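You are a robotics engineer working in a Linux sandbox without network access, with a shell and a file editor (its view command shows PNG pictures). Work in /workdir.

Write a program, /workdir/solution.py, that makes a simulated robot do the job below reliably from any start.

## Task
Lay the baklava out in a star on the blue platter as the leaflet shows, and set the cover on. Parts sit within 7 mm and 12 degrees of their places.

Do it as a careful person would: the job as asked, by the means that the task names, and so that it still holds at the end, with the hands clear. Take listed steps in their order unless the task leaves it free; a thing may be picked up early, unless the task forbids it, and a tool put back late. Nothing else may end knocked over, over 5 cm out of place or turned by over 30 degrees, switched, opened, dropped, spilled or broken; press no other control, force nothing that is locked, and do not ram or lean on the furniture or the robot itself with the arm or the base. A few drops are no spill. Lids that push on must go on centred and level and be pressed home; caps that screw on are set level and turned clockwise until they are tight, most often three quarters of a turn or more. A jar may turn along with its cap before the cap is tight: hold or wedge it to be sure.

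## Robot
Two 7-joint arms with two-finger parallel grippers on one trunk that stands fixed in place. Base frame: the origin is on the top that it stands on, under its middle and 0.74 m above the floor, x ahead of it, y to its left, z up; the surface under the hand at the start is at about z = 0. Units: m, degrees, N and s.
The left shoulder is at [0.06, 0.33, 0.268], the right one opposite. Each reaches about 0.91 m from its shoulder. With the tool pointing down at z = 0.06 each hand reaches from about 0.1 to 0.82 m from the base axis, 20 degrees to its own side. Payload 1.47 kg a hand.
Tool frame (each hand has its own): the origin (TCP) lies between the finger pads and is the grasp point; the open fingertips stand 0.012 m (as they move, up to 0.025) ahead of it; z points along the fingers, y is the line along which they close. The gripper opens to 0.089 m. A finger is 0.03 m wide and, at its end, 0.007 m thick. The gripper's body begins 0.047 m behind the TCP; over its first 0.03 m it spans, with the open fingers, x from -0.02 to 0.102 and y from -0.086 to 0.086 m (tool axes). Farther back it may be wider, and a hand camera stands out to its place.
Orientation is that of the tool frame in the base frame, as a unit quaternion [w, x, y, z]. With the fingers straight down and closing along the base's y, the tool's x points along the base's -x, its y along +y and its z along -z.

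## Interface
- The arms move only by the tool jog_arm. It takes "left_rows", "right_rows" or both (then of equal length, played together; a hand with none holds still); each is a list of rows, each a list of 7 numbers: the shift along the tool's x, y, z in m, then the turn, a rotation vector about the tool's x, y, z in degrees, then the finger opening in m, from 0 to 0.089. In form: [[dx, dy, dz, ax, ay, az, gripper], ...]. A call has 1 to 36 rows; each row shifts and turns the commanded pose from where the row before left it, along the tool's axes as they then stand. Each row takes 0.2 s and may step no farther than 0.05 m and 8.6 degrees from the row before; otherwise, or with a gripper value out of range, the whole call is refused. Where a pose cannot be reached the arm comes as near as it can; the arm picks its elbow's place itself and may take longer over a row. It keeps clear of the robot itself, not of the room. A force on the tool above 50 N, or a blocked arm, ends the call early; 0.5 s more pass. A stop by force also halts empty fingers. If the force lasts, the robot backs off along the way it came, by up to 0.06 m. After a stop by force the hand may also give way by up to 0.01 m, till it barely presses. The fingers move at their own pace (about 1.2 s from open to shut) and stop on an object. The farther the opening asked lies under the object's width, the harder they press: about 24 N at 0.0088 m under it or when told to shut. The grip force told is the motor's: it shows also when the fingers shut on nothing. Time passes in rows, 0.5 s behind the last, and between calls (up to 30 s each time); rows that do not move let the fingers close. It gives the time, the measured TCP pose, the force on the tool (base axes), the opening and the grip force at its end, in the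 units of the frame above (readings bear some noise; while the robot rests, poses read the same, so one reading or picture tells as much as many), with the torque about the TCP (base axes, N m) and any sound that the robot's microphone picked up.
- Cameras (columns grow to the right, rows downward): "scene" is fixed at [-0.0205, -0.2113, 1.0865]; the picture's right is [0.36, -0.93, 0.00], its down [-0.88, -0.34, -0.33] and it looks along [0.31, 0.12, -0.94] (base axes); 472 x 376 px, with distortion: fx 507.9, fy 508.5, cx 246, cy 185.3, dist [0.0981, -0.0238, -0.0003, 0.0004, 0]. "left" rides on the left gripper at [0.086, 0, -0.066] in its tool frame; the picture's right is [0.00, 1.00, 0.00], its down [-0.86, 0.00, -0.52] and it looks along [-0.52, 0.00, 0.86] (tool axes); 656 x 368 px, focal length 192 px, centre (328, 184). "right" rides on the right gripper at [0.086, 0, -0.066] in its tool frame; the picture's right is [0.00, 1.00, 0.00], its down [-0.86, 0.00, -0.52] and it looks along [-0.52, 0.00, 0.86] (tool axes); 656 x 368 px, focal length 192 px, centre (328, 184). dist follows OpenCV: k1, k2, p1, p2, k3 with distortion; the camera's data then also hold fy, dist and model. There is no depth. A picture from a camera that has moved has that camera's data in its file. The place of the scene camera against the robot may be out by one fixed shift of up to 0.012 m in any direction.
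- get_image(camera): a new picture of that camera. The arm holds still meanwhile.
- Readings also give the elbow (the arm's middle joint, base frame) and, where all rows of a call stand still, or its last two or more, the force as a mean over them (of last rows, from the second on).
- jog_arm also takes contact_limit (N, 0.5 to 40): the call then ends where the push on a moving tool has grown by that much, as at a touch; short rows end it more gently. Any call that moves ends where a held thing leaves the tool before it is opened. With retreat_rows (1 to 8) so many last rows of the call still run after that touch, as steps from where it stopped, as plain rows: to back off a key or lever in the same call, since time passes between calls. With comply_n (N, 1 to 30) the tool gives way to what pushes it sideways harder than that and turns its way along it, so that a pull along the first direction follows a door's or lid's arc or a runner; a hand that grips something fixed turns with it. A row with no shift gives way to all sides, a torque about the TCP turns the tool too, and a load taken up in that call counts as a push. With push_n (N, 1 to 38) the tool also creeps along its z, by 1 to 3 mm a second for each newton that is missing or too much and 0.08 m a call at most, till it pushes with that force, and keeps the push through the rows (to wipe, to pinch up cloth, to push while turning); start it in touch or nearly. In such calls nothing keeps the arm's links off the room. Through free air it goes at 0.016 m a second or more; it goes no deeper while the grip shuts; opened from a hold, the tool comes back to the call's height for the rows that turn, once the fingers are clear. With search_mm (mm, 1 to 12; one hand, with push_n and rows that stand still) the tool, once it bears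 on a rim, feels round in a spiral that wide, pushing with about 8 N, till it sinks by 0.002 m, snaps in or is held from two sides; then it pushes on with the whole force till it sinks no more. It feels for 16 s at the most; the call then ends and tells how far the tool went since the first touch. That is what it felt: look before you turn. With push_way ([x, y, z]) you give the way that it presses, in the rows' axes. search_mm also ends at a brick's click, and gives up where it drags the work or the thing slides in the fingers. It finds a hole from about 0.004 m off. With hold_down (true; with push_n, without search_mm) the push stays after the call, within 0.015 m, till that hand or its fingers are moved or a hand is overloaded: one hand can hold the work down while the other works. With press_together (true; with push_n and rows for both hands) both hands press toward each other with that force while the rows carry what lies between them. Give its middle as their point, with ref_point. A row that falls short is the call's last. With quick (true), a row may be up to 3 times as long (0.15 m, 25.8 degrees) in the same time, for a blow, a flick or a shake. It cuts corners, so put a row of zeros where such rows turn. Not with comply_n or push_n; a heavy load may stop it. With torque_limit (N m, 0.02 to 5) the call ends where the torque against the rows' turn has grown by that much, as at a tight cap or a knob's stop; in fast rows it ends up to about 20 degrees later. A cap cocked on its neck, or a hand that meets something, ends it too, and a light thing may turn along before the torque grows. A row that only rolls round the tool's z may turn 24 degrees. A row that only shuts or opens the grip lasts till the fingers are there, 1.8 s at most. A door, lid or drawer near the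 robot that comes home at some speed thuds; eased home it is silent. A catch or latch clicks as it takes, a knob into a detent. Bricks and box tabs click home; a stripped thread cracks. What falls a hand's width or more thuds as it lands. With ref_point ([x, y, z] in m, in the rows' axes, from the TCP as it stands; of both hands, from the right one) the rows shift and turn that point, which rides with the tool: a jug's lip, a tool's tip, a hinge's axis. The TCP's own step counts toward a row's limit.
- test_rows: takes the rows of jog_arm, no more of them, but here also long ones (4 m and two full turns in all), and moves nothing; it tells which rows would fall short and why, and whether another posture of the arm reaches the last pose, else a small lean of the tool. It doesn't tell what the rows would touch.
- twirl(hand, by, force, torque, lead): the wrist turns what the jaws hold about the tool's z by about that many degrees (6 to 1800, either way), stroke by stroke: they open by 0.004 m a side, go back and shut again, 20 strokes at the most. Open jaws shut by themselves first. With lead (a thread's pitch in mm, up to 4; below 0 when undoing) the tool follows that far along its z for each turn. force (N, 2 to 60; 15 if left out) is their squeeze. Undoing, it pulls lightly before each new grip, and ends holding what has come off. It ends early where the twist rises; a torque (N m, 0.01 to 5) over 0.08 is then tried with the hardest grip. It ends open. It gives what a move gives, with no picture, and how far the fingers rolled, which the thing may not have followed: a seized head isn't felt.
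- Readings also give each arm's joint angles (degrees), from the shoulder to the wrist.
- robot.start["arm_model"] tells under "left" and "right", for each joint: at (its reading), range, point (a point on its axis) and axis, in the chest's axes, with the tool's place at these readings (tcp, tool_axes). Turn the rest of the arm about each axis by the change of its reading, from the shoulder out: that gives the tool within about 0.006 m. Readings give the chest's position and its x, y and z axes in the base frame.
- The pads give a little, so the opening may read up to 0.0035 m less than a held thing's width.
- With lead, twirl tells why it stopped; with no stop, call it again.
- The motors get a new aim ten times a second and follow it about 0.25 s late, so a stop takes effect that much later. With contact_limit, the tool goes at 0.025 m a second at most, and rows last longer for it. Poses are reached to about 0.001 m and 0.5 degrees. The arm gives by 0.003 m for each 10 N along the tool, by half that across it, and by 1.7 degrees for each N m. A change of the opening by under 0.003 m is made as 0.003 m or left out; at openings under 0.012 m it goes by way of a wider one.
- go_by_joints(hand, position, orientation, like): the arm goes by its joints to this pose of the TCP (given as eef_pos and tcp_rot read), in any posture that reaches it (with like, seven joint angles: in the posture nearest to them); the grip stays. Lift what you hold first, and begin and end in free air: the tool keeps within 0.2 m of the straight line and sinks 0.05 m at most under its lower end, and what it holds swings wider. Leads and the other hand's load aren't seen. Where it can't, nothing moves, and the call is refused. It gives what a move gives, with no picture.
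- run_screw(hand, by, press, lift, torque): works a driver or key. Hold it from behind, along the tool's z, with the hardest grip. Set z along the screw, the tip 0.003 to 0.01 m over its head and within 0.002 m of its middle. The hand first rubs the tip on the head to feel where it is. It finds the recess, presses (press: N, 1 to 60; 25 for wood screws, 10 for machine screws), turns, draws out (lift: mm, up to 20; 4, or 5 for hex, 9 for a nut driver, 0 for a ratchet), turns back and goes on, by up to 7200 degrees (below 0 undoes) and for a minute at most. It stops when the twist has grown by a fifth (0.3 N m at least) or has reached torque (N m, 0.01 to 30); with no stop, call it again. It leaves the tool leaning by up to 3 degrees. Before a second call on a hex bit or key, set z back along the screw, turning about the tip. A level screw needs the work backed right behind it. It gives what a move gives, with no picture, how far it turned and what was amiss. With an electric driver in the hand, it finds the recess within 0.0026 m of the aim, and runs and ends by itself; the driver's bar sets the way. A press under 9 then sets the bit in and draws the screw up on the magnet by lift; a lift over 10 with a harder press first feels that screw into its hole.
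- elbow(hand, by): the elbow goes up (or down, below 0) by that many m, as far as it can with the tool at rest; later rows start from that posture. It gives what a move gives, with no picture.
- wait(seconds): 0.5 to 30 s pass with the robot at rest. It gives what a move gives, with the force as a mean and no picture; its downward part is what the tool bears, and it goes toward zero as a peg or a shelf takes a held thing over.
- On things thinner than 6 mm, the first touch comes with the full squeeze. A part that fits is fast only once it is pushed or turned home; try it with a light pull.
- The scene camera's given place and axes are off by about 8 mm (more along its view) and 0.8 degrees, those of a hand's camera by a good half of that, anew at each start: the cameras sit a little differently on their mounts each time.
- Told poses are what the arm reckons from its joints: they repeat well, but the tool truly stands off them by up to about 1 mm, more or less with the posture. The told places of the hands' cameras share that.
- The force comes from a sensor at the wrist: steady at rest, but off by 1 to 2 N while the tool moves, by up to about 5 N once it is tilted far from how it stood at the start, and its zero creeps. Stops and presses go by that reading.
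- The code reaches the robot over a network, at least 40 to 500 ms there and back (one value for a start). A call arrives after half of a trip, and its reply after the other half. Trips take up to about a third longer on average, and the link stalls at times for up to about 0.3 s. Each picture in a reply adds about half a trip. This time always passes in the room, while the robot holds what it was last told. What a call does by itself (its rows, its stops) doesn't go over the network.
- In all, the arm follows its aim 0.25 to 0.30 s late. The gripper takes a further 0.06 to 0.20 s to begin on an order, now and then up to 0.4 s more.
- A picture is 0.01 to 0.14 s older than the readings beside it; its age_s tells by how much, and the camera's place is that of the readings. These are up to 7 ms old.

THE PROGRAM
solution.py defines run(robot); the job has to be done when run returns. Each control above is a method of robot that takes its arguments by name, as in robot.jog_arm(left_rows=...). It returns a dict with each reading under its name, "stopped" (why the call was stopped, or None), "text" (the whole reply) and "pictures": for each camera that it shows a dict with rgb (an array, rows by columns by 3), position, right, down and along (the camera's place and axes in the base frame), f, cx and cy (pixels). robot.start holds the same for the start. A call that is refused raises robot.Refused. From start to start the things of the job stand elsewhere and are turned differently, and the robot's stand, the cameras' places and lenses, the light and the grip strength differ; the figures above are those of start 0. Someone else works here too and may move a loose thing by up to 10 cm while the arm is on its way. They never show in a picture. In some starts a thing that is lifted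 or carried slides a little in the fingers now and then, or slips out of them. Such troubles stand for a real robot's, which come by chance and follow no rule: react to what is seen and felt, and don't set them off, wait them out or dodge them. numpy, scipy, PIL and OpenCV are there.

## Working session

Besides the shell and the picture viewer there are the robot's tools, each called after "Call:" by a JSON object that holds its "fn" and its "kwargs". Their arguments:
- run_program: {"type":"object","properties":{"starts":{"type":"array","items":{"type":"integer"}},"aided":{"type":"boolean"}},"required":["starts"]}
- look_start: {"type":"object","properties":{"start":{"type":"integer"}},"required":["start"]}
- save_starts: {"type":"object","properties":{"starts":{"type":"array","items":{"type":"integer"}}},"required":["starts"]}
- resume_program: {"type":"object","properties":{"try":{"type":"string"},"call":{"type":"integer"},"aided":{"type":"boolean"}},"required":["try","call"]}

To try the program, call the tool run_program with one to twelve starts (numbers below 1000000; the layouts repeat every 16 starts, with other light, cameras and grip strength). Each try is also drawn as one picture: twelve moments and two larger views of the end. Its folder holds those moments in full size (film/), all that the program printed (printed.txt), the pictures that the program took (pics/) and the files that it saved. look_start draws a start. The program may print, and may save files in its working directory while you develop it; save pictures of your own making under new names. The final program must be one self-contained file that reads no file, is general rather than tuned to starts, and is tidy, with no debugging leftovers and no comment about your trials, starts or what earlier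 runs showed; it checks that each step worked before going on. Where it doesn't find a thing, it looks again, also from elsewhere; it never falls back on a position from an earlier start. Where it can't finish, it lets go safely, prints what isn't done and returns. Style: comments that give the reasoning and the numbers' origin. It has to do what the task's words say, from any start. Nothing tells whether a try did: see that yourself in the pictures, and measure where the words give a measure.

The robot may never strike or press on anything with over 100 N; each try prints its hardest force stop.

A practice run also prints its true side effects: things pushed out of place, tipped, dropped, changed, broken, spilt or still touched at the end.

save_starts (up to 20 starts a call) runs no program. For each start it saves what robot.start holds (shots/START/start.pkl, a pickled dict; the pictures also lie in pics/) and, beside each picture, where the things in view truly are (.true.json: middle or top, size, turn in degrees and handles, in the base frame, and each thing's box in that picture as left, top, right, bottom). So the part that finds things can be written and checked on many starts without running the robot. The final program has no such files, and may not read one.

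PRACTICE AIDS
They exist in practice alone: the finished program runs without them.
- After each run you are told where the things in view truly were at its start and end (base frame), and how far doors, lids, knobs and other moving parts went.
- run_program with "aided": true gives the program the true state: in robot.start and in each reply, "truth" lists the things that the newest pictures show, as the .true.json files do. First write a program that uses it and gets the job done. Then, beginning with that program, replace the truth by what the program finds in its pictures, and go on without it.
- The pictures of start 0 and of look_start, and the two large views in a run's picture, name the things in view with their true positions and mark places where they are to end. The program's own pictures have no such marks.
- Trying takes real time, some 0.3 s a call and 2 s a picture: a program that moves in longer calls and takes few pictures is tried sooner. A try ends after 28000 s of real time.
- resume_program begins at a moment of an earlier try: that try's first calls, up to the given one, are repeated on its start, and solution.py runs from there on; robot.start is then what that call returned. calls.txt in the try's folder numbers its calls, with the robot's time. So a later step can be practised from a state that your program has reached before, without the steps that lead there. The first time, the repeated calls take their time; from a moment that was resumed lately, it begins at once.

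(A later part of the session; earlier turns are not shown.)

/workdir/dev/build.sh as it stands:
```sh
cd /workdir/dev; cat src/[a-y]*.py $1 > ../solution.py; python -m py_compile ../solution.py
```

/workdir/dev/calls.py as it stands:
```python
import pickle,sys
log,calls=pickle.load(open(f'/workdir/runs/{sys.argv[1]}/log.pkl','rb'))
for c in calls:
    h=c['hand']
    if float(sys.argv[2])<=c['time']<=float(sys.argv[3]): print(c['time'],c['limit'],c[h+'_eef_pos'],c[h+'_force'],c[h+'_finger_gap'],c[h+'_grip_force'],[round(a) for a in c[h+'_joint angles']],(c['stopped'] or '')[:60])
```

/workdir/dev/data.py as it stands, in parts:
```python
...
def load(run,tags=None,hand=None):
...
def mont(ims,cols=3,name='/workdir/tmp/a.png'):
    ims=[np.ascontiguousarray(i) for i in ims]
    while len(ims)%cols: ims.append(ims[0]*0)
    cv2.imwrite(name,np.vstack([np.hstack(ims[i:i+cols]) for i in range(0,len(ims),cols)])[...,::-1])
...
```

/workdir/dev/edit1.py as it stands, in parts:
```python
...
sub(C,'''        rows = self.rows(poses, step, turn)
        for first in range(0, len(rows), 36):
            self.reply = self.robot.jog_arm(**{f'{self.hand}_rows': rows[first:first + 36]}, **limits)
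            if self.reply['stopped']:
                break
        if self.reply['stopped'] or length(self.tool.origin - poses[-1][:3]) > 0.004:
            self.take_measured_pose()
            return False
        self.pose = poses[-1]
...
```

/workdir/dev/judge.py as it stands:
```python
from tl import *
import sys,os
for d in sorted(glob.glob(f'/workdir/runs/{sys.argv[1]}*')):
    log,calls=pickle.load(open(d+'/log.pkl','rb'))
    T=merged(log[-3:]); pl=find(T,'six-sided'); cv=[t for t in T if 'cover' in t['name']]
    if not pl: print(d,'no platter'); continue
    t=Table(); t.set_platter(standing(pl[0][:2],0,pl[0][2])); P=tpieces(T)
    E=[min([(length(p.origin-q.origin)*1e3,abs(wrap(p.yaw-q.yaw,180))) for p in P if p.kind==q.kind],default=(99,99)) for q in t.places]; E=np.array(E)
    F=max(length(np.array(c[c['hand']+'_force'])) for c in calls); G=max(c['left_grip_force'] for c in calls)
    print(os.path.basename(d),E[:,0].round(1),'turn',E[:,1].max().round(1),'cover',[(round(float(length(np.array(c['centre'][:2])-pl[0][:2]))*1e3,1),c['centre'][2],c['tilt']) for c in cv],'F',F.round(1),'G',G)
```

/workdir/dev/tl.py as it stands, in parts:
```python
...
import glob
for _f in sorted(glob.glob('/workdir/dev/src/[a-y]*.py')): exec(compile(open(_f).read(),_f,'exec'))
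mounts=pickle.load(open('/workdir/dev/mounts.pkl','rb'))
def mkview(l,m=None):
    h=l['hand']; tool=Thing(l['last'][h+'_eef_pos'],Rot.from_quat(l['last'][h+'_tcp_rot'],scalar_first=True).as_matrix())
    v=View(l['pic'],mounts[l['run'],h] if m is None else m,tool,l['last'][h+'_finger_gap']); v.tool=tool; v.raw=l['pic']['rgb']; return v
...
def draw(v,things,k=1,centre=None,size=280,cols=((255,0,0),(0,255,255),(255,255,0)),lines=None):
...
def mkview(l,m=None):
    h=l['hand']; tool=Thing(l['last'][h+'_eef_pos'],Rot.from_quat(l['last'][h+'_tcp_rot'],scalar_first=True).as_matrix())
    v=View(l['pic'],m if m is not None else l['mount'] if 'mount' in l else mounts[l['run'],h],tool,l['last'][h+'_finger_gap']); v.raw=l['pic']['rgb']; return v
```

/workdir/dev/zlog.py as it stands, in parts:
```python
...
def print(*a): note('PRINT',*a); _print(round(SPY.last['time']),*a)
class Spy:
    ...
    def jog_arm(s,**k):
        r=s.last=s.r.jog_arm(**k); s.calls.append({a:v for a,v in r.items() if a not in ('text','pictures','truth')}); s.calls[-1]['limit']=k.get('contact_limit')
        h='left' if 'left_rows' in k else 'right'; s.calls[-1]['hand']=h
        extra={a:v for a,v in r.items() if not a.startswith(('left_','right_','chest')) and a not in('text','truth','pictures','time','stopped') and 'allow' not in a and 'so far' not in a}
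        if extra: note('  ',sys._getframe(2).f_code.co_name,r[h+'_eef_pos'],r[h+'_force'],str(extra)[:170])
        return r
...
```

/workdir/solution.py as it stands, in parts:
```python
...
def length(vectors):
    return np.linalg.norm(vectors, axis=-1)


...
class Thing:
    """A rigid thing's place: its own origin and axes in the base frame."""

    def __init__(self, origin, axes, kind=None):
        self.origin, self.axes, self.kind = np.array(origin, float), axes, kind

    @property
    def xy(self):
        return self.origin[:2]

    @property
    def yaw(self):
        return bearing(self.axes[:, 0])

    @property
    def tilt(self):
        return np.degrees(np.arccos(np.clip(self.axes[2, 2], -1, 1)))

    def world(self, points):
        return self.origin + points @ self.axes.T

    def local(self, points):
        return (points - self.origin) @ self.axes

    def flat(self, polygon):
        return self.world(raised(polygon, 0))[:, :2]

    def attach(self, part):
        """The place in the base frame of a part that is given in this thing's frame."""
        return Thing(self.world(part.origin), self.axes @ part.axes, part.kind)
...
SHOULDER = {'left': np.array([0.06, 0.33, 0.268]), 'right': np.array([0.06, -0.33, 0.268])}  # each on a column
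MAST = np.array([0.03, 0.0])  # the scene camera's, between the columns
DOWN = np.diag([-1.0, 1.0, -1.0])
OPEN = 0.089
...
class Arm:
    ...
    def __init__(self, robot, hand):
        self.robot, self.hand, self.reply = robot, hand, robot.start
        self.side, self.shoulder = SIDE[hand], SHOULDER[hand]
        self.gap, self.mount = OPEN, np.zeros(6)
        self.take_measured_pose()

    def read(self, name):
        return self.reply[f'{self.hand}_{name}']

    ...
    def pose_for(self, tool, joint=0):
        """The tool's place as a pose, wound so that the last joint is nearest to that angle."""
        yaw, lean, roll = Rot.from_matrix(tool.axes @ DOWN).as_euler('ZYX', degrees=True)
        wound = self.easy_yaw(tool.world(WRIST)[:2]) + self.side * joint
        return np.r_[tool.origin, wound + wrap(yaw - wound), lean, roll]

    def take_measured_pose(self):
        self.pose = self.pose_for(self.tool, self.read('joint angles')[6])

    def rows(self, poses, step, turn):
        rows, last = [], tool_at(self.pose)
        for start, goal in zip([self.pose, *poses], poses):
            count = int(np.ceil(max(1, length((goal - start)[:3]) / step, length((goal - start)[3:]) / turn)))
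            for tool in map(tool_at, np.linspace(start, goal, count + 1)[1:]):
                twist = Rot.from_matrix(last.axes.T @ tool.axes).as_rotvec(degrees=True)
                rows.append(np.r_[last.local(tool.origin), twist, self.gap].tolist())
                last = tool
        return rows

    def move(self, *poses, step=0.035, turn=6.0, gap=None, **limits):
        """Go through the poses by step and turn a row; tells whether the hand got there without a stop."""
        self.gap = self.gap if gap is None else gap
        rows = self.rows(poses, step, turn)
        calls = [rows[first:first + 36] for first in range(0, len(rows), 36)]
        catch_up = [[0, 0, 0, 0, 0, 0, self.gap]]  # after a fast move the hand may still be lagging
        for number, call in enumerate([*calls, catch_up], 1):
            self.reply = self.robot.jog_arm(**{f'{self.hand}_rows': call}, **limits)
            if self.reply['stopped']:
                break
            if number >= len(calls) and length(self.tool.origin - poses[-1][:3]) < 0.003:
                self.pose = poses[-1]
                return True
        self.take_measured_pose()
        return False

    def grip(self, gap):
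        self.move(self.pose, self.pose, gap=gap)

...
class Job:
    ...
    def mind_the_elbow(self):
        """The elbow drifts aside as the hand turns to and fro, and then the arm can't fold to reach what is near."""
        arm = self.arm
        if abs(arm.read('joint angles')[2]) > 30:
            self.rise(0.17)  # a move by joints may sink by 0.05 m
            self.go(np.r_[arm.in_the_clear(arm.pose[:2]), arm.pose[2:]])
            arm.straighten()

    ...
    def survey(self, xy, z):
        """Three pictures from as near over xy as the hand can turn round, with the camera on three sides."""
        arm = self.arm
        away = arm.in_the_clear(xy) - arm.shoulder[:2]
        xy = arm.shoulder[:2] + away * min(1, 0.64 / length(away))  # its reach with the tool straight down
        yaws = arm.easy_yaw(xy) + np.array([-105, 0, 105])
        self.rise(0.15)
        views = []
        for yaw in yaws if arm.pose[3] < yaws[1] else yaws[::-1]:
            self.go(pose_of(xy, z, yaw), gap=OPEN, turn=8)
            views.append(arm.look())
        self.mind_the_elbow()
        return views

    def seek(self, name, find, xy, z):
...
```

View /workdir/tmp/a.png

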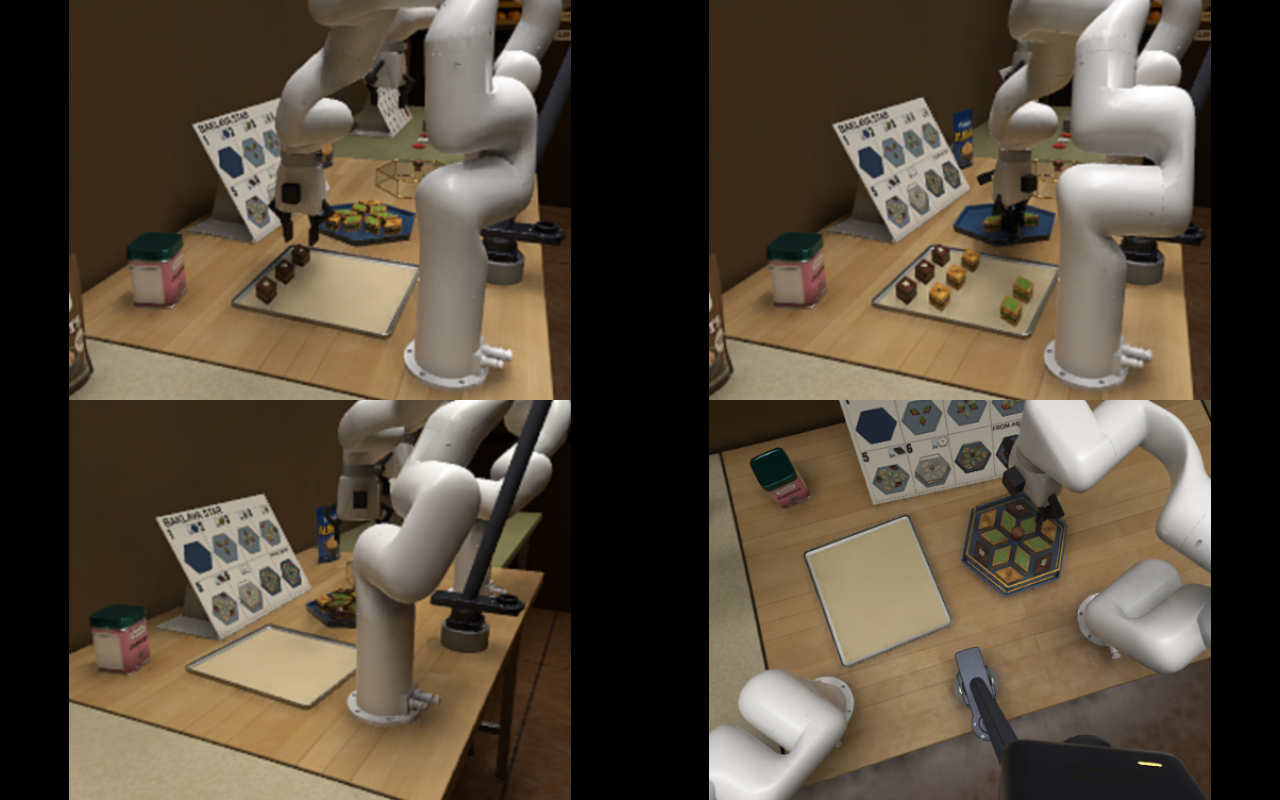

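```bash
cd /workdir/dev; cat > ed.py <<'E'
def sub(f,a,b):
    s=open(f).read(); assert s.count(a)==1,(f,a,s.count(a)); open(f,'w').write(s.replace(a,b))
def between(f,a,b,new):
    s=open(f).read(); i=s.index(a); j=s.index(b,i); open(f,'w').write(s[:i]+new+s[j:])
A,B,C,D,J=['/workdir/dev/src/'+n+'.py' for n in('a_head','b_vision','c_arm','d_plan','e_job')]
E
python - <<'E'
from ed import *
sub(C,"# the scene camera's, between the columns","# the head's, between the columns")
between(C,'    def take_measured_pose','    def rows','''    @property
    def measured_pose(self):
        return self.pose_for(self.tool, self.read('joint angles')[6])

    def arrive(self, goal):
        """Reckon the commanded pose after a move, and tell whether the hand got to the goal without a stop.

        Poses are reached to 1 mm and 0.5 degrees. A smaller miss is mostly play in the arm; a larger one means that
        the commanded pose is off the goal too, be it by a stop or by a slight error of direction on a long way.
        """
        miss = self.measured_pose - goal
        shift, turn = length(miss[:3]), length(miss[3:])
        self.pose = goal + miss * np.repeat([shift ** 2 / (shift ** 2 + 0.001 ** 2), turn > 1], 3)
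        return not self.reply['stopped'] and shift < 0.008 and turn < 3

''')
sub(C,'''        self.gap, self.mount = OPEN, np.zeros(6)
        self.take_measured_pose()
''','''        self.pose, self.gap, self.mount = self.measured_pose, OPEN, np.zeros(6)
''')
between(C,'        calls = [rows','    def grip','''        for first in range(0, len(rows), 36):
            self.reply = self.robot.jog_arm(**{f'{self.hand}_rows': rows[first:first + 36]}, **limits)
            if self.reply['stopped']:
                break
        return self.arrive(poses[-1])

''')
sub(C,'''            if self.reply['stopped']:
                self.take_measured_pose()
''','''            self.arrive(self.pose)
''')
sub(J,'''        self.mind_the_elbow()
        return views
''','''            self.mind_the_elbow()
        return views
''')
E
sh build.sh zlog.py; grep -n take_measured ../solution.py; awk '$1>340 && $1<520' /workdir/runs/023_start4/notes.txt | grep -v "stopped in row" | cut -c1-230
```

```text
342 place -> (array([-0.3,  1.1]), -0.6)
342 pick #30 left waln[0.3211 0.1587 0.0165] 123.2/0.0 cost 0.15 sink 0.020 [93.  0.  0.] to [  0.299  -0.274   0.036 151.993   0.      0.   ]
349 PRINT Looking again: a walnut piece is not where it was.
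366 seek -> platter -[ 0.296  -0.1888  0.    ] 32.1/0.0 [ 3.7  6.  -2.2 -0.2 -0.3 -0.3]
366 add_survey -> #31 at [ 0.2954 -0.1904  0.1887] 7 odd [] doubtful [] [(0.4, -1), (1.7, 0), (1.7, -1), (2.3, -1), (1.6, -1), (3.8, 0), (1.0, -1)]
388   joints [104. -64. -51. 148. -44.  86. -63.] [  44.  -36.   -6.  152.   -4.   65. -101.] 2.3 None
388 seek -> tray -[0.2876 0.1559 0.    ] 94.9/0.0 [ 3.7  6.  -2.2 -0.2 -0.3 -0.3]
388 add_survey -> #34 at [0.2887 0.1555 0.2103] 12 odd [] doubtful [] [(0.4, -1), (1.7, 0), (1.7, -1), (2.3, -1), (1.6, -1), (3.8, 0), (1.0, -1)]
388 pick #37 left waln[0.268  0.169  0.0165] 123.1/0.0 cost 0.07 sink 0.020 [153.   0.   0.] to [  0.367  -0.144   0.036 152.076   0.      0.   ]
414 pick -> (0.0336, 3.7)
432 place -> (array([1.4, 1.4]), -0.4)
432 pick #40 left waln[0.3138 0.2361 0.0165] 124.2/0.0 cost 0.26 sink 0.020 [274.   0.   0.] to [  0.298  -0.272   0.036 -28.049   0.      0.   ]
457 pick -> (0.0336, 2.9)
483 place -> (array([ 0.9, -2.1]), -0.6)
489   joints [  44.   45.   39.   70.  -28.   74. -125.] [  66.   39.    4.   71.   -3.   70. -138.] 1.9 None
489 pick #43 left choc[0.3813 0.2427 0.0165] 124.8/0.0 cost 0.10 sink 0.020 [155.   0.   0.] to [  0.226  -0.233   0.036 152.129   0.      0.   ]
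516 pick -> (0.0344, 3.4)
```

Call:
{"fn": "run_program", "kwargs": {"starts": [6,7,8,9,10,11], "aided": true}}

```text
start 6: the program ran to its end; ended at 727 s after 384 calls; force stops 0; side effects: none; picture: runs/024_start6/film.png
truly, at the start (base frame, m): six-sided platter middle [0.318, -0.165, 0.009], turned -83.0 degrees; pistachio baklava middle [0.202, 0.265, 0.017], turned -67.0 degrees; pistachio baklava middle [0.192, 0.186, 0.017], turned -67.0 degrees; pistachio baklava middle [0.183, 0.108, 0.017], turned -67.0 degrees; pistachio baklava middle [0.269, 0.257, 0.017], turned -67.0 degrees; pistachio baklava middle [0.26, 0.178, 0.017], turned -67.0 degrees; pistachio baklava middle [0.251, 0.1, 0.017], turned -67.0 degrees; walnut baklava middle [0.337, 0.249, 0.017], turned -67.0 degrees; chocolate baklava middle [0.404, 0.241, 0.017], turned -67.0 degrees; walnut baklava middle [0.327, 0.17, 0.017], turned -67.0 degrees; chocolate baklava middle [0.395, 0.162, 0.017], turned -67.0 degrees; walnut baklava middle [0.318, 0.092, 0.017], turned -67.0 degrees; chocolate baklava middle [0.386, 0.084, 0.017], turned -67.0 degrees; platter cover middle [0.265, -0.493, 0.042], turned 108.0 degrees; tea tin middle [0.59, 0.295, 0.058], turned -79.0 degrees; baklava tray middle [0.294, 0.174, 0.006], turned -97.0 degrees
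truly, at the end (base frame, m): six-sided platter middle [0.318, -0.165, 0.009], turned -83.0 degrees; pistachio baklava middle [0.369, -0.161, 0.02], turned -172.0 degrees; pistachio baklava middle [0.298, -0.21, 0.02], turned -112.0 degrees; pistachio baklava middle [0.339, -0.12, 0.02], turned -113.0 degrees; pistachio baklava middle [0.289, -0.126, 0.02], turned -53.0 degrees; pistachio baklava middle [0.272, -0.171, 0.02], turned 7.0 degrees; pistachio baklava middle [0.347, -0.204, 0.02], turned -52.0 degrees; walnut baklava middle [0.329, -0.251, 0.02], turned 7.0 degrees; chocolate baklava middle [0.397, -0.197, 0.02], turned -112.0 degrees; walnut baklava middle [0.242, -0.131, 0.02], turned -113.0 degrees; chocolate baklava middle [0.251, -0.217, 0.02], turned -52.0 degrees; walnut baklava middle [0.385, -0.113, 0.02], turned -53.0 degrees; chocolate baklava middle [0.307, -0.08, 0.02], turned 7.0 degrees; platter cover middle [0.319, -0.165, 0.049], turned 97.0 degrees; bag of walnuts middle [0.57, 0.57, 0.095], turned -102.0 degrees; bridge bar middle [0.405, 0.73, 0.005], turned -86.0 degrees
85 Looking again: the load slipped out of the fingers.
727 The star is laid out and the cover is on.
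pics 66 calls 297 cpu 20

start 7: the program ran to its end; ended at 580 s after 341 calls; force stops 0; side effects: none; picture: runs/024_start7/film.png
truly, at the start (base frame, m): six-sided platter middle [0.3, -0.173, 0.009], turned -100.0 degrees; pistachio baklava middle [0.212, 0.253, 0.017], turned -61.0 degrees; pistachio baklava middle [0.21, 0.174, 0.017], turned -61.0 degrees; pistachio baklava middle [0.209, 0.095, 0.017], turned -61.0 degrees; pistachio baklava middle [0.28, 0.252, 0.017], turned -61.0 degrees; pistachio baklava middle [0.278, 0.173, 0.017], turned -61.0 degrees; pistachio baklava middle [0.277, 0.094, 0.017], turned -61.0 degrees; walnut baklava middle [0.348, 0.251, 0.017], turned -61.0 degrees; chocolate baklava middle [0.416, 0.249, 0.017], turned -61.0 degrees; walnut baklava middle [0.346, 0.172, 0.017], turned -61.0 degrees; chocolate baklava middle [0.414, 0.17, 0.017], turned -61.0 degrees; walnut baklava middle [0.345, 0.093, 0.017], turned -61.0 degrees; chocolate baklava middle [0.413, 0.091, 0.017], turned -61.0 degrees; platter cover middle [0.308, -0.499, 0.042], turned 70.0 degrees; tea tin middle [0.59, 0.295, 0.058], turned -79.0 degrees; baklava tray middle [0.312, 0.172, 0.006], turned -91.0 degrees
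truly, at the end (base frame, m): six-sided platter middle [0.3, -0.173, 0.009], turned -100.0 degrees; pistachio baklava middle [0.269, -0.213, 0.02], turned -129.0 degrees; pistachio baklava middle [0.349, -0.18, 0.02], turned -10.0 degrees; pistachio baklava middle [0.251, -0.165, 0.02], turned -9.0 degrees; pistachio baklava middle [0.281, -0.128, 0.02], turned -69.0 degrees; pistachio baklava middle [0.33, -0.137, 0.02], turned -129.0 degrees; pistachio baklava middle [0.317, -0.219, 0.02], turned -69.0 degrees; walnut baklava middle [0.284, -0.258, 0.02], turned -10.0 degrees; chocolate baklava middle [0.219, -0.202, 0.02], turned -70.0 degrees; walnut baklava middle [0.234, -0.118, 0.02], turned -129.0 degrees; chocolate baklava middle [0.365, -0.229, 0.02], turned -130.0 degrees; walnut baklava middle [0.38, -0.144, 0.02], turned -69.0 degrees; chocolate baklava middle [0.313, -0.088, 0.02], turned -9.0 degrees; platter cover middle [0.3, -0.173, 0.049], turned 80.0 degrees; bag of walnuts middle [0.57, 0.57, 0.095], turned -102.0 degrees; bridge bar middle [0.405, 0.73, 0.005], turned -86.0 degrees
580 The star is laid out and the cover is on.
pics 56 calls 269 cpu 13

start 8: the program ran to its end; ended at 1351 s after 662 calls; force stops 0; side effects: none; picture: runs/024_start8/film.png
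truly, at the start (base frame, m): six-sided platter middle [0.212, -0.076, 0.009], turned 90.0 degrees; pistachio baklava middle [0.184, 0.325, 0.017], turned -64.0 degrees; pistachio baklava middle [0.178, 0.246, 0.017], turned -64.0 degrees; pistachio baklava middle [0.172, 0.167, 0.017], turned -64.0 degrees; pistachio baklava middle [0.251, 0.32, 0.017], turned -64.0 degrees; pistachio baklava middle [0.245, 0.241, 0.017], turned -64.0 degrees; pistachio baklava middle [0.239, 0.162, 0.017], turned -64.0 degrees; walnut baklava middle [0.319, 0.315, 0.017], turned -64.0 degrees; chocolate baklava middle [0.387, 0.309, 0.017], turned -64.0 degrees; walnut baklava middle [0.313, 0.236, 0.017], turned -64.0 degrees; chocolate baklava middle [0.381, 0.231, 0.017], turned -64.0 degrees; walnut baklava middle [0.307, 0.157, 0.017], turned -64.0 degrees; chocolate baklava middle [0.375, 0.152, 0.017], turned -64.0 degrees; platter cover middle [0.308, -0.423, 0.042], turned -18.0 degrees; tea tin middle [0.59, 0.395, 0.058], turned -79.0 degrees; leaflet middle [0.592, -0.062, 0.133], turned -93.0 degrees
truly, at the end (base frame, m): six-sided platter middle [0.212, -0.076, 0.009], turned 90.0 degrees; pistachio baklava middle [0.189, -0.117, 0.02], turned -120.0 degrees; pistachio baklava middle [0.262, -0.076, 0.02], turned 0.0 degrees; pistachio baklava middle [0.237, -0.032, 0.02], turned -120.0 degrees; pistachio baklava middle [0.188, -0.032, 0.02], turned -60.0 degrees; pistachio baklava middle [0.165, -0.079, 0.02], turned -1.0 degrees; pistachio baklava middle [0.237, -0.119, 0.02], turned -60.0 degrees; walnut baklava middle [0.139, -0.032, 0.02], turned -120.0 degrees; chocolate baklava middle [0.288, -0.117, 0.02], turned -120.0 degrees; walnut baklava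 middle [0.287, -0.033, 0.02], turned -60.0 degrees; chocolate baklava middle [0.215, 0.01, 0.02], turned -1.0 degrees; walnut baklava middle [0.212, -0.161, 0.02], turned 0.0 degrees; chocolate baklava middle [0.138, -0.117, 0.02], turned -61.0 degrees; platter cover middle [0.213, -0.076, 0.049], turned -30.0 degrees; bag of walnuts middle [0.57, 0.67, 0.095], turned -102.0 degrees; tea tin middle [0.59, 0.395, 0.058], turned -79.0 degrees
573 Looking again: the hand was held up on its way.
698 Looking again: the hand was held up on its way.
826 Looking again: the hand was held up on its way.
950 Looking again: the hand was held up on its way.
1075 Looking again: the hand was held up on its way.
1195 Looking again: the load slipped out of the fingers.
1350 The star is laid out and the cover is on.
pics 152 calls 472 cpu 73

start 9: the program ran to its end; ended at 704 s after 418 calls; force stops 0; side effects: none; picture: runs/024_start9/film.png
truly, at the start (base frame, m): six-sided platter middle [0.356, -0.162, 0.009], turned -88.0 degrees; pistachio baklava middle [0.184, 0.24, 0.017], turned -47.0 degrees; pistachio baklava middle [0.202, 0.163, 0.017], turned -47.0 degrees; pistachio baklava middle [0.22, 0.086, 0.017], turned -47.0 degrees; pistachio baklava middle [0.25, 0.256, 0.017], turned -47.0 degrees; pistachio baklava middle [0.268, 0.179, 0.017], turned -47.0 degrees; pistachio baklava middle [0.286, 0.102, 0.017], turned -47.0 degrees; walnut baklava middle [0.316, 0.271, 0.017], turned -47.0 degrees; chocolate baklava middle [0.382, 0.287, 0.017], turned -47.0 degrees; walnut baklava middle [0.334, 0.194, 0.017], turned -47.0 degrees; chocolate baklava middle [0.4, 0.21, 0.017], turned -47.0 degrees; walnut baklava middle [0.352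, 0.118, 0.017], turned -47.0 degrees; chocolate baklava middle [0.419, 0.133, 0.017], turned -47.0 degrees; platter cover middle [0.236, -0.537, 0.042], turned 106.0 degrees; tea tin middle [0.59, 0.295, 0.058], turned -79.0 degrees; leaflet middle [0.602, -0.176, 0.133], turned -91.0 degrees
truly, at the end (base frame, m): six-sided platter middle [0.356, -0.162, 0.009], turned -88.0 degrees; pistachio baklava middle [0.405, -0.161, 0.02], turned -179.0 degrees; pistachio baklava middle [0.331, -0.119, 0.02], turned -58.0 degrees; pistachio baklava middle [0.308, -0.164, 0.02], turned 2.0 degrees; pistachio baklava middle [0.331, -0.205, 0.02], turned -118.0 degrees; pistachio baklava middle [0.379, -0.12, 0.02], turned -118.0 degrees; pistachio baklava middle [0.38, -0.205, 0.02], turned -57.0 degrees; walnut baklava middle [0.429, -0.118, 0.02], turned -58.0 degrees; chocolate baklava middle [0.352, -0.077, 0.02], turned 2.0 degrees; walnut baklava middle [0.282, -0.12, 0.02], turned -118.0 degrees; chocolate baklava middle [0.284, -0.208, 0.02], turned -58.0 degrees; walnut baklava middle [0.358, -0.248, 0.02], turned 2.0 degrees; chocolate baklava middle [0.432, -0.201, 0.02], turned -118.0 degrees; platter cover middle [0.356, -0.162, 0.049], turned 92.0 degrees; bag of walnuts middle [0.57, 0.57, 0.095], turned -102.0 degrees; bridge bar middle [0.405, 0.73, 0.005], turned -86.0 degrees
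545 Looking again: the load slipped out of the fingers.
704 The star is laid out and the cover is on.
pics 81 calls 314 cpu 25

start 10: the program ran to its end; ended at 4602 s after 1906 calls; force stops 0; side effects: none; picture: runs/024_start10/film.png
truly, at the start (base frame, m): six-sided platter middle [0.291, -0.194, 0.009], turned -67.0 degrees; pistachio baklava middle [0.177, 0.243, 0.017], turned -60.0 degrees; pistachio baklava middle [0.176, 0.164, 0.017], turned -60.0 degrees; pistachio baklava middle [0.175, 0.085, 0.017], turned -60.0 degrees; pistachio baklava middle [0.245, 0.242, 0.017], turned -60.0 degrees; pistachio baklava middle [0.244, 0.163, 0.017], turned -60.0 degrees; pistachio baklava middle [0.243, 0.084, 0.017], turned -60.0 degrees; walnut baklava middle [0.313, 0.242, 0.017], turned -60.0 degrees; chocolate baklava middle [0.381, 0.241, 0.017], turned -60.0 degrees; walnut baklava middle [0.312, 0.163, 0.017], turned -60.0 degrees; chocolate baklava middle [0.38, 0.162, 0.017], turned -60.0 degrees; walnut baklava middle [0.311, 0.084, 0.017], turned -60.0 degrees; chocolate baklava middle [0.379, 0.083, 0.017], turned -60.0 degrees; platter cover middle [0.264, -0.549, 0.042], turned 152.0 degrees; leaflet middle [0.592, -0.171, 0.133], turned -86.0 degrees; baklava tray middle [0.278, 0.163, 0.006], turned -90.0 degrees
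truly, at the end (base frame, m): six-sided platter middle [0.291, -0.194, 0.009], turned -67.0 degrees; pistachio baklava middle [0.339, -0.176, 0.02], turned 23.0 degrees; pistachio baklava middle [0.252, -0.164, 0.02], turned -37.0 degrees; pistachio baklava middle [0.334, -0.223, 0.02], turned -37.0 degrees; pistachio baklava middle [0.287, -0.242, 0.02], turned -97.0 degrees; pistachio baklava middle [0.248, -0.213, 0.02], turned 23.0 degrees; pistachio baklava middle [0.298, -0.145, 0.02], turned -97.0 degrees; walnut baklava middle [0.325, -0.273, 0.02], turned 23.0 degrees; chocolate baklava middle [0.352, 0.099, 0.021], turned -28.0 degrees; walnut baklava middle [0.208, -0.183, 0.02], turned -97.0 degrees; chocolate baklava middle [0.259, -0.114, 0.02], turned 23.0 degrees; walnut baklava middle [0.342, -0.125, 0.02], turned -37.0 degrees; chocolate baklava middle [0.24, -0.261, 0.02], turned -37.0 degrees; platter cover middle [0.264, -0.549, 0.042], turned 152.0 degrees; baklava tray middle [0.278, 0.163, 0.006], turned -90.0 degrees; bag of almonds middle [0.593, -0.626, 0.095], turned -102.0 degrees
581 Looking again: the load slipped out of the fingers.
2401 Looking again: the load slipped out of the fingers.
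4602 Not done, as too many attempts failed. Not in place: chocolate, the cover.
pics 475 calls 1316 cpu 345

start 11: the program ran to its end; ended at 594 s after 372 calls; force stops 0; side effects: none; picture: runs/024_start11/film.png
truly, at the start (base frame, m): six-sided platter middle [0.343, -0.17, 0.009], turned -86.0 degrees; pistachio baklava middle [0.204, 0.229, 0.017], turned -55.0 degrees; pistachio baklava middle [0.211, 0.15, 0.017], turned -55.0 degrees; pistachio baklava middle [0.217, 0.072, 0.017], turned -55.0 degrees; pistachio baklava middle [0.271, 0.235, 0.017], turned -55.0 degrees; pistachio baklava middle [0.278, 0.156, 0.017], turned -55.0 degrees; pistachio baklava middle [0.285, 0.078, 0.017], turned -55.0 degrees; walnut baklava middle [0.339, 0.241, 0.017], turned -55.0 degrees; chocolate baklava middle [0.407, 0.247, 0.017], turned -55.0 degrees; walnut baklava middle [0.346, 0.162, 0.017], turned -55.0 degrees; chocolate baklava middle [0.414, 0.168, 0.017], turned -55.0 degrees; walnut baklava middle [0.353, 0.084, 0.017], turned -55.0 degrees; chocolate baklava middle [0.421, 0.09, 0.017], turned -55.0 degrees; platter cover middle [0.282, -0.513, 0.042], turned -140.0 degrees; tea tin middle [0.59, 0.295, 0.058], turned -79.0 degrees; leaflet middle [0.597, -0.089, 0.133], turned -92.0 degrees
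truly, at the end (base frame, m): six-sided platter middle [0.343, -0.17, 0.009], turned -86.0 degrees; pistachio baklava middle [0.319, -0.215, 0.02], turned -116.0 degrees; pistachio baklava middle [0.364, -0.126, 0.02], turned -116.0 degrees; pistachio baklava middle [0.295, -0.173, 0.02], turned 4.0 degrees; pistachio baklava middle [0.314, -0.13, 0.02], turned -56.0 degrees; pistachio baklava middle [0.391, -0.169, 0.02], turned 4.0 degrees; pistachio baklava middle [0.369, -0.211, 0.02], turned -56.0 degrees; walnut baklava middle [0.414, -0.122, 0.02], turned -56.0 degrees; chocolate baklava middle [0.272, -0.218, 0.02], turned -56.0 degrees; walnut baklava middle [0.347, -0.257, 0.02], turned 4.0 degrees; chocolate baklava middle [0.337, -0.085, 0.02], turned 4.0 degrees; walnut baklava middle [0.266, -0.132, 0.02], turned -116.0 degrees; chocolate baklava middle [0.42, -0.206, 0.02], turned -116.0 degrees; platter cover middle [0.343, -0.17, 0.049], turned -146.0 degrees; bridge bar middle [0.405, 0.73, 0.005], turned -86.0 degrees; mill crank middle [0.251, 0.749, 0.022], turned -96.0 degrees
123 Looking again: a pistachio piece is not where it was.
594 The star is laid out and the cover is on.
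pics 66 calls 286 cpu 20
```

```bash
cd /workdir/dev; python judge.py 024; awk '$1>565 && $1<700' /workdir/runs/024_start8/notes.txt | grep -v "stopped in row" | cut -c1-270 | head -8; python calls.py 024_start8 560 575;  awk '$1>470 && $1<900' /workdir/runs/024_start10/notes.txt | grep -v "stopped in row\|joints" | cut -c1-250
```

```text
024_start10 [  3.9   1.1   2.1   3.1   0.5   2.1   2.1   2.    0.8 145.9   2.8   0.5] turn 60.0 cover [(356.0, 0.042, 0)] F 3.7 G 10.1
024_start11 [1.5 0.5 1.  2.6 1.7 2.7 3.7 1.7 1.9 1.7 1.2 1.7] turn 0.0 cover [(0.0, 0.049, 0)] F 3.9 G 4.7
024_start6 [0.5 1.9 2.6 3.1 0.5 0.9 2.7 1.5 1.8 1.9 1.8 1.5] turn 1.0 cover [(1.0, 0.049, 0)] F 3.3 G 4.8
024_start7 [0.2 2.1 0.9 1.7 2.5 2.5 2.7 1.1 1.9 2.1 2.8 2.1] turn 1.0 cover [(0.0, 0.049, 0)] F 2.7 G 6.0
024_start8 [0.8 1.6 3.6 1.  1.6 2.1 1.  2.5 2.  3.4 3.6 1.6] turn 1.0 cover [(1.0, 0.049, 0)] F 21.0 G 4.7
024_start9 [2.4 1.3 1.  0.7 1.7 2.  2.3 1.8 2.6 1.9 1.5 1.7] turn 1.0 cover [(0.0, 0.049, 0)] F 3.1 G 9.6
573 PRINT Looking again: the hand was held up on its way.
597   joints [-71. -59.  40. 152.  33.  81.  71.] [-20. -44.  -0. 155.   0.  69. 105.] 2.0 None
597 seek -> cover -[ 0.3022 -0.4182  0.0012] 43.1/0.1 [-1.5  0.8  1.3  0.1  0.3  0.2]
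621 seek -> platter -[ 0.2126 -0.0749  0.    ] 29.8/0.0 [-1.4 -0.5  2.7 -0.1  0.  -0.2]
621 add_survey -> #55 at [ 0.2148 -0.0775  0.1895] 12 odd [] doubtful [] [(0.9, -1), (1.2, 0), (3.6, -1), (1.2, 0), (0.7, -1), (1.2, 0), (2.2, 0), (2.2, 0), (1.7, -1), (2.2, 0), (4.1, 0), (1.2, 0)]
635   joints [ 60. -54. -31. 156. -26.  75.  26.] [ 22. -46.   0. 157.   0.  68.   0.] 1.8 None
639 seek -> tray -[0.2798 0.2382 0.    ] 85.5/0.0 [-1.4 -0.5  2.7 -0.1  0.  -0.2]
639 add_survey -> #58 at [0.2899 0.2359 0.2111] 12 odd [] doubtful [array([ 0.2477, -0.0086]), array([ 0.295 , -0.0134]), array([ 0.2058, -0.0107])] [(0.9, -1), (1.2, 0), (3.6, -1), (1.2, 0), (0.7, -1), (1.2, 0), (2.2, 0), (2.2, 0), (1.7, -1), (2.2, 0), (4.1, 0), (1.2, 
561.0 4 [0.3092, -0.4239, 0.0855] [0.2, 0.0, 0.1] 0.06 0.1 [-16, -26, -6, 168, -4, 38, -120] 
562.8 None [0.3091, -0.4238, 0.0855] [0.5, -0.4, 0.0] 0.0296 24.8 [-16, -26, -6, 168, -4, 39, -120] 
565.1 None [0.309, -0.424, 0.138] [0.1, -0.1, -2.9] 0.0296 25.5 [-17, -35, -4, 163, -3, 52, -120] 
567.6 None [0.2186, -0.4276, 0.1437] [15.4, -6.6, 1.5] 0.0296 25.2 [-25, -66, -8, 176, -7, 68, -127] 
568.9 None [0.2186, -0.4275, 0.1437] [15.3, -6.5, 1.5] 0.0296 24.7 [-25, -66, -8, 176, -7, 68, -127] 
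570.1 None [0.2193, -0.424, 0.1448] [17.7, -6.7, 2.0] 0.0296 24.9 [-24, -64, -7, 175, -7, 68, -127] 
572.7 None [0.3012, -0.4189, 0.1339] [0.2, -0.1, -2.8] 0.0296 25.0 [-16, -35, -4, 164, -3, 53, -120] 
488 pick -> (0.0344, 4.1)
508 place -> (array([-0.7, -0.5]), 0.0)
508 pick #39 left choc[0.3802 0.1641 0.0165] 118.6/0.0 cost 0.15 sink 0.020 [89.  0.  0.] to [  0.26   -0.115   0.036 173.017   0.      0.   ]
533 pick -> (0.0344, 3.6)
552 place -> (array([0.2, 2. ]), -0.3)
552 pick #42 left choc[0.3812 0.2422 0.0165] 117.9/0.0 cost 0.92 sink 0.006 [88.  0.  0.] to [ 0.376 -0.202  0.05  53.119  0.     0.   ]
577 pick -> (0.0344, 2.4)
581 PRINT Looking again: the load slipped out of the fingers.
602 seek -> platter -[ 0.2926 -0.1925  0.    ] 53.0/0.0 [ 1.4  2.5  0.4  0.2 -0.5 -0.2]
602 add_survey -> #43 at [ 0.2922 -0.1928  0.19  ] 11 odd [] doubtful [array([ 0.4022, -0.0833])] [(3.6, 0), (0.2, 0), (2.0, 0), (2.7, 0), (0.9, 0), (1.4, 0), (2.4, -1), (1.5, -1), (0.5, 0), (1.7, 0), (0.9, 0)]
622 seek -> tray -[0.2794 0.165  0.    ] 89.6/0.0 [ 1.4  2.5  0.4  0.2 -0.5 -0.2]
622 add_survey -> #46 at [0.2782 0.1645 0.2099] 11 odd [] doubtful [] [(3.6, 0), (0.2, 0), (2.0, 0), (2.7, 0), (0.9, 0), (1.4, 0), (2.4, -1), (1.5, -1), (0.5, 0), (1.7, 0), (0.9, 0)]
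645 add_survey -> #49 at [ 0.402  -0.0831  0.1699] 12 odd ['-[ 0.402  -0.0845  0.0174] 119.1/90.0'] doubtful [] [(4.0, 0), (0.3, 0), (2.6, 0), (3.0, 0), (1.3, -1), (1.6, 1), (2.8, 0), (1.2, 0), (0.5, 0), (1.7, 0), (0.9, 0)]
645 pick #52 left -[ 0.402  -0.0845  0.0174] 119.1/90.0 cost 0.84 sink 0.006 [119.   0.   0.] to [  0.354   0.104   0.057 119.105   0.      0.   ]
673 pick -> (0.0255, 9.3)
691 place -> (array([-0.2, -0.2]), 0.2)
739 seek -> platter -[ 0.2924 -0.1927  0.    ] 53.2/0.0 [ 1.1  2.4  0.4  0.2 -0.4 -0.3]
739 add_survey -> #57 at [ 0.2922 -0.192   0.1896] 11 odd [] doubtful [] [(3.7, 0), (0.2, 0), (2.2, 0), (2.7, 0), (0.8, 0), (1.4, 0), (2.3, -1), (1.4, 0), (0.5, 0), (1.7, 0), (0.8, 0)]
762 seek -> tray -[0.2789 0.1648 0.    ] 89.9/0.0 [ 1.1  2.4  0.4  0.2 -0.4 -0.3]
762 add_survey -> #60 at [0.279  0.1652 0.2102] 11 odd [] doubtful [array([0.3497, 0.102 ])] [(3.7, 0), (0.2, 0), (2.2, 0), (2.7, 0), (0.8, 0), (1.4, 0), (2.3, -1), (1.4, 0), (0.5, 0), (1.7, 0), (0.8, 0)]
778 add_survey -> #63 at [0.3499 0.1017 0.1698] 12 odd ['-[0.3491 0.1017 0.0214] 119.8/90.0'] doubtful [array([ 0.298 , -0.1456]), array([ 0.2611, -0.1508]), array([ 0.3133, -0.1239]), array([ 0.2732, -0.0991])] [(3.7, 0), (0.2, 0), (2.2, 0), (2.7, 0
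778 pick #66 left -[0.3491 0.1017 0.0214] 119.8/90.0 cost 0.00 sink 0.020 [120.   0.   0.] to [  0.354   0.105   0.043 119.824   0.      0.   ]
807 pick -> (0.0255, 8.7)
824 place -> (array([-0.1, -0.1]), 0.7)
873 seek -> platter -[ 0.2923 -0.1926  0.    ] 52.9/0.0 [ 1.9  2.6  0.5  0.2 -0.6 -0.1]
873 add_survey -> #71 at [ 0.2926 -0.1931  0.19  ] 11 odd [] doubtful [] [(3.6, 0), (0.1, 0), (2.2, 0), (2.7, 0), (0.8, 0), (1.4, 0), (2.4, -1), (1.4, 0), (0.6, 0), (1.6, 0), (0.8, 0)]
894 seek -> tray -[0.2791 0.1649 0.    ] 89.6/0.0 [ 1.9  2.6  0.5  0.2 -0.6 -0.1]
894 add_survey -> #74 at [0.2789 0.1648 0.2104] 11 odd [] doubtful [array([0.3511, 0.1028])] [(3.6, 0), (0.1, 0), (2.2, 0), (2.7, 0), (0.8, 0), (1.4, 0), (2.4, -1), (1.4, 0), (0.6, 0), (1.6, 0), (0.8, 0)]
```

```bash
cd /workdir/dev; python calls.py 024_start10 663 724 | cut -c1-150; python t23.py 024_start10 024_start8 024_start6| sed 's/np.float64//g' | cut -c1-150 | head -28; python - <<'E'
from tl import *
L=load('024_start10')
mont([draw(mkview(L[i]),[],1) for i in (52,54,55,56)],2)
for i in (54,55,56,63): print([t for t in L[i]['truth'] if 'choc' in t['name'] and t['centre'][1]>0])
E
```

```text
664.3 None [0.4018, -0.0846, 0.0529] [-0.8, 0.4, 0.9] 0.0337 0.2 [45, 27, 6, 112, -4, 42, -9] 
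666.0 None [0.4018, -0.0846, 0.0529] [-0.8, 0.1, 0.7] 0.0296 0.0 [45, 27, 6, 112, -4, 42, -9] 
667.5 None [0.4019, -0.0846, 0.0529] [-0.7, 0.4, 0.9] 0.0259 0.5 [45, 27, 6, 112, -4, 42, -9] 
669.1 None [0.4019, -0.0846, 0.0529] [-0.7, 0.2, 1.2] 0.0255 9.3 [45, 27, 6, 112, -4, 42, -9] 
670.6 None [0.4019, -0.0846, 0.0529] [-0.8, -0.1, 1.0] 0.0255 9.1 [45, 27, 6, 112, -4, 42, -9] 
672.8 None [0.4015, -0.0843, 0.1104] [-0.9, 0.2, -0.5] 0.0255 9.3 [44, 21, 6, 110, -3, 49, -9] 
675.9 None [0.3541, 0.105, 0.1099] [-0.5, 0.4, -0.2] 0.0255 8.9 [35, -8, 2, 147, 0, 41, -24] 
678.3 None [0.3541, 0.1046, 0.0942] [-0.5, 0.2, -0.2] 0.0255 9.5 [35, -6, 2, 148, 0, 38, -24] 
681.6 2.5 [0.3539, 0.1046, 0.0626] [-0.8, 0.5, -0.3] 0.0255 9.3 [35, 0, 2, 149, 0, 31, -24] 
683.1 None [0.3541, 0.1044, 0.0627] [-0.9, 0.6, 0.0] 0.0255 9.2 [35, 0, 2, 149, 0, 31, -24] 
685.3 2 [0.3543, 0.1043, 0.0571] [-0.8, 0.2, 0.7] 0.0255 9.6 [35, 0, 2, 149, 0, 30, -24] stopped in row 6 (left hand): the force on the tool changed 
687.3 None [0.3543, 0.1044, 0.0571] [-1.1, 0.3, 0.4] 0.0285 0.0 [35, 0, 2, 149, 0, 30, -24] 
689.3 None [0.3546, 0.1043, 0.0826] [-0.7, 0.4, 0.0] 0.0285 0.0 [35, -4, 3, 148, 0, 35, -24] 
690.9 None [0.3539, 0.1046, 0.0999] [-0.6, 0.5, -0.2] 0.0285 0.1 [35, -6, 3, 148, 0, 39, -24] 
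696.3 None [0.3541, 0.1042, 0.0857] [-0.9, 0.4, 0.3] 0.0888 0.0 [29, -4, 9, 148, 1, 36, 66] 
704.9 None [0.3541, 0.1043, 0.0859] [-0.9, 0.2, 0.1] 0.0888 0.0 [35, -4, 2, 148, 0, 36, -114] 
710.2 None [0.3526, 0.1039, 0.0729] [-0.7, 0.2, 0.6] 0.0448 0.1 [31, -2, 6, 149, 1, 34, -24] 
713.2 2.5 [0.3527, 0.1038, 0.0576] [-0.7, 0.3, 0.1] 0.0448 0.0 [31, 0, 6, 149, 0, 30, -23] 
718.0 4 [0.3145, 0.0822, 0.066] [-1.0, 0.5, 0.5] 0.0448 0.1 [34, -4, 10, 152, 1, 32, -18] 
720.2 None [0.3142, 0.0825, 0.15] [-0.8, 0.2, 0.4] 0.0448 0.2 [39, -16, 6, 147, 2, 49, -18] 
start10 233 pist before 12.7 after 12.7 turn 0.0 x 2 gap 0.0377 z 0.0411 own -0.4 path [(-2.3), (-2.7), (0.1), (0.0), (-0.0), (0.3), (0.2)] roll 0.1
start10 277 pist before 13.6 after 13.6 turn 0.0 x 1 gap 0.0377 z 0.0397 own -1.4 path [(-4.2), (-4.5), (-0.1), (-0.0), (-0.0), (-0.3), (-0.1)] roll -
start10 321 pist before 13.3 after 13.9 turn 0.0 x -1 gap 0.0374 z 0.0396 own -1.4 path [(-3.1), (-3.8), (-0.5), (-0.9), (-0.0), (-0.6), (-0.3)] roll 
start10 364 waln before 15.8 after 15.8 turn 0.0 x 2 gap 0.0374 z 0.0361 own 0.9 path [(-2.8), (-2.8), (-0.1), (0.0), (0.0), (-0.4), (-0.2)] roll 0.2
start10 409 waln before 13.3 after 13.9 turn 0.0 x -1 gap 0.0377 z 0.0355 own 0.2 path [(-3.7), (-3.5), (-0.1), (-0.0), (0.0), (-0.2), (-0.1)] roll 0.
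start10 457 waln before 12.3 after 13.3 turn 0.0 x 2 gap 0.0377 z 0.0362 own -1.2 path [(-2.3), (-1.6), (0.1), (0.2), (-0.0), (-0.0), (-0.5)] roll -0.
start10 502 choc before 12.4 after 13.4 turn 0.0 x 2 gap 0.0381 z 0.0366 own -0.9 path [(-2.7), (-2.1), (-0.5), (-0.0), (-0.0), (0.1), (0.7)] roll -0.
start10 547 choc before 14.5 after 14.5 turn 0.0 x -2 gap 0.0381 z 0.0357 own 0.4 path [(-2.2), (-2.5), (-0.2), (-0.1), (0.0), (-0.4), (-0.9)] roll 0.
start8 206 pist before 14.1 after 14.1 turn 0.0 x -1 gap 0.0376 z 0.0384 own -0.3 path [(-4.0), (-3.8), (0.0), (-0.1), (0.0), (-0.1), (-0.1)] roll 0.1
start8 243 pist before 14.3 after 14.3 turn 0.0 x 0 gap 0.0376 z 0.0405 own -0.1 path [(-3.1), (-3.7), (0.0), (-0.0), (-0.0), (0.1), (-0.2)] roll -0.2
start8 281 pist before 12.9 after 13.9 turn 1.0 x 1 gap 0.0376 z 0.0419 own 0.1 path [(-3.7), (-4.1), (-0.9), (-0.0), (-0.0), (-1.1), (-0.4)] roll 0.2
start8 317 waln before 13.2 after 14.1 turn 0.0 x 0 gap 0.0376 z 0.0367 own 0.2 path [(-2.5), (-2.4), (-0.7), (0.1), (-0.0), (0.3), (0.5)] roll -0.0
start8 355 waln before 14.2 after 14.2 turn 0.0 x -1 gap 0.0376 z 0.0366 own 0.4 path [(-1.9), (-2.3), (0.1), (0.0), (0.0), (0.1), (0.1)] roll -0.2
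start8 395 waln before 14.0 after 17.6 turn -1.0 x -1 gap 0.0372 z 0.0405 own -0.1 path [(-2.4), (-2.3), (0.2), (0.0), (0.0), (0.1), (0.3)] roll 0.3
start8 435 choc before 13.1 after 14.1 turn 0.0 x 0 gap 0.0384 z 0.0357 own -0.3 path [(-1.8), (-2.3), (-0.2), (0.1), (-0.0), (-0.1), (0.1)] roll 0.2
start8 471 choc before 13.9 after 13.9 turn 0.0 x -2 gap 0.0384 z 0.0365 own 0.6 path [(-2.0), (-1.6), (0.3), (-0.1), (0.0), (0.0), (-0.0)] roll -0.3
start8 507 choc before 12.7 after 13.7 turn 0.0 x 2 gap 0.0384 z 0.0359 own -0.7 path [(-1.8), (-2.4), (0.1), (-0.0), (0.0), (-0.0), (0.5)] roll -0.1
start6 279 pist before 14.6 after 15.6 turn 1.0 x -1 gap 0.0376 z 0.0367 own 1.4 path [(-2.8), (-3.1), (0.1), (-0.0), (-0.0), (0.2), (0.3)] roll 0.2
start6 319 pist before 15.1 after 15.1 turn 0.0 x -2 gap 0.0376 z 0.0379 own 0.8 path [(-2.5), (-2.0), (-0.1), (0.0), (-0.0), (-0.3), (-0.4)] roll 0.1
start6 361 pist before 15.4 after 15.4 turn 0.0 x -4 gap 0.0376 z 0.0396 own -0.0 path [(-2.5), (-2.5), (-0.4), (0.0), (0.0), (0.4), (-0.1)] roll -0.1
start6 400 waln before 13.3 after 13.3 turn 0.0 x 3 gap 0.0376 z 0.0361 own -1.0 path [(-3.0), (-2.7), (0.1), (0.1), (0.0), (0.6), (0.5)] roll 0.2
start6 438 waln before 13.0 after 13.6 turn 0.0 x -2 gap 0.0376 z 0.0396 own -0.2 path [(-3.6), (-3.5), (-0.1), (0.1), (-0.0), (-0.2), (-0.5)] roll 0.
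start6 479 waln before 14.7 after 14.7 turn 0.0 x 1 gap 0.0376 z 0.0359 own -0.5 path [(-2.0), (-1.8), (0.1), (-0.0), (-0.0), (0.1), (-0.1)] roll -0.2
start6 519 choc before 13.5 after 14.3 turn -1.0 x 2 gap 0.038 z 0.0366 own -0.5 path [(-2.1), (-3.1), (-0.3), (0.0), (0.0), (0.0), (-0.2)] roll 0.1
start6 564 choc before 15.4 after 15.4 turn 0.0 x 2 gap 0.038 z 0.0367 own 1.3 path [(-2.1), (-2.0), (-0.2), (0.2), (-0.0), (0.3), (0.0)] roll -0.2
start6 604 choc before 11.9 after 13.0 turn 0.0 x 0 gap 0.0384 z 0.0378 own -0.9 path [(-2.2), (-2.2), (0.3), (0.0), (0.0), (0.3), (-0.4)] roll 0.1
[{'name': 'chocolate baklava', 'centre': [0.354, 0.103, 0.021], 'size': [0.066, 0.039, 0.026], 'yaw': -61.0, 'tilt': 90, 'foot_top_z': [-0.012, 0.055]}]
[{'name': 'chocolate baklava', 'centre': [0.354, 0.103, 0.021], 'size': [0.066, 0.039, 0.026], 'yaw': -61.0, 'tilt': 90, 'foot_top_z': [-0.012, 0.055]}]
[{'name': 'chocolate baklava', 'centre': [0.354, 0.103, 0.021], 'size': [0.066, 0.039, 0.026], 'yaw': -61.0, 'tilt': 90, 'foot_top_z': [-0.012, 0.055]}]
[{'name': 'chocolate baklava', 'centre': [0.35, 0.101, 0.021], 'size': [0.066, 0.039, 0.026], 'yaw': -61.0, 'tilt': 90, 'foot_top_z': [-0.012, 0.055]}]
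```

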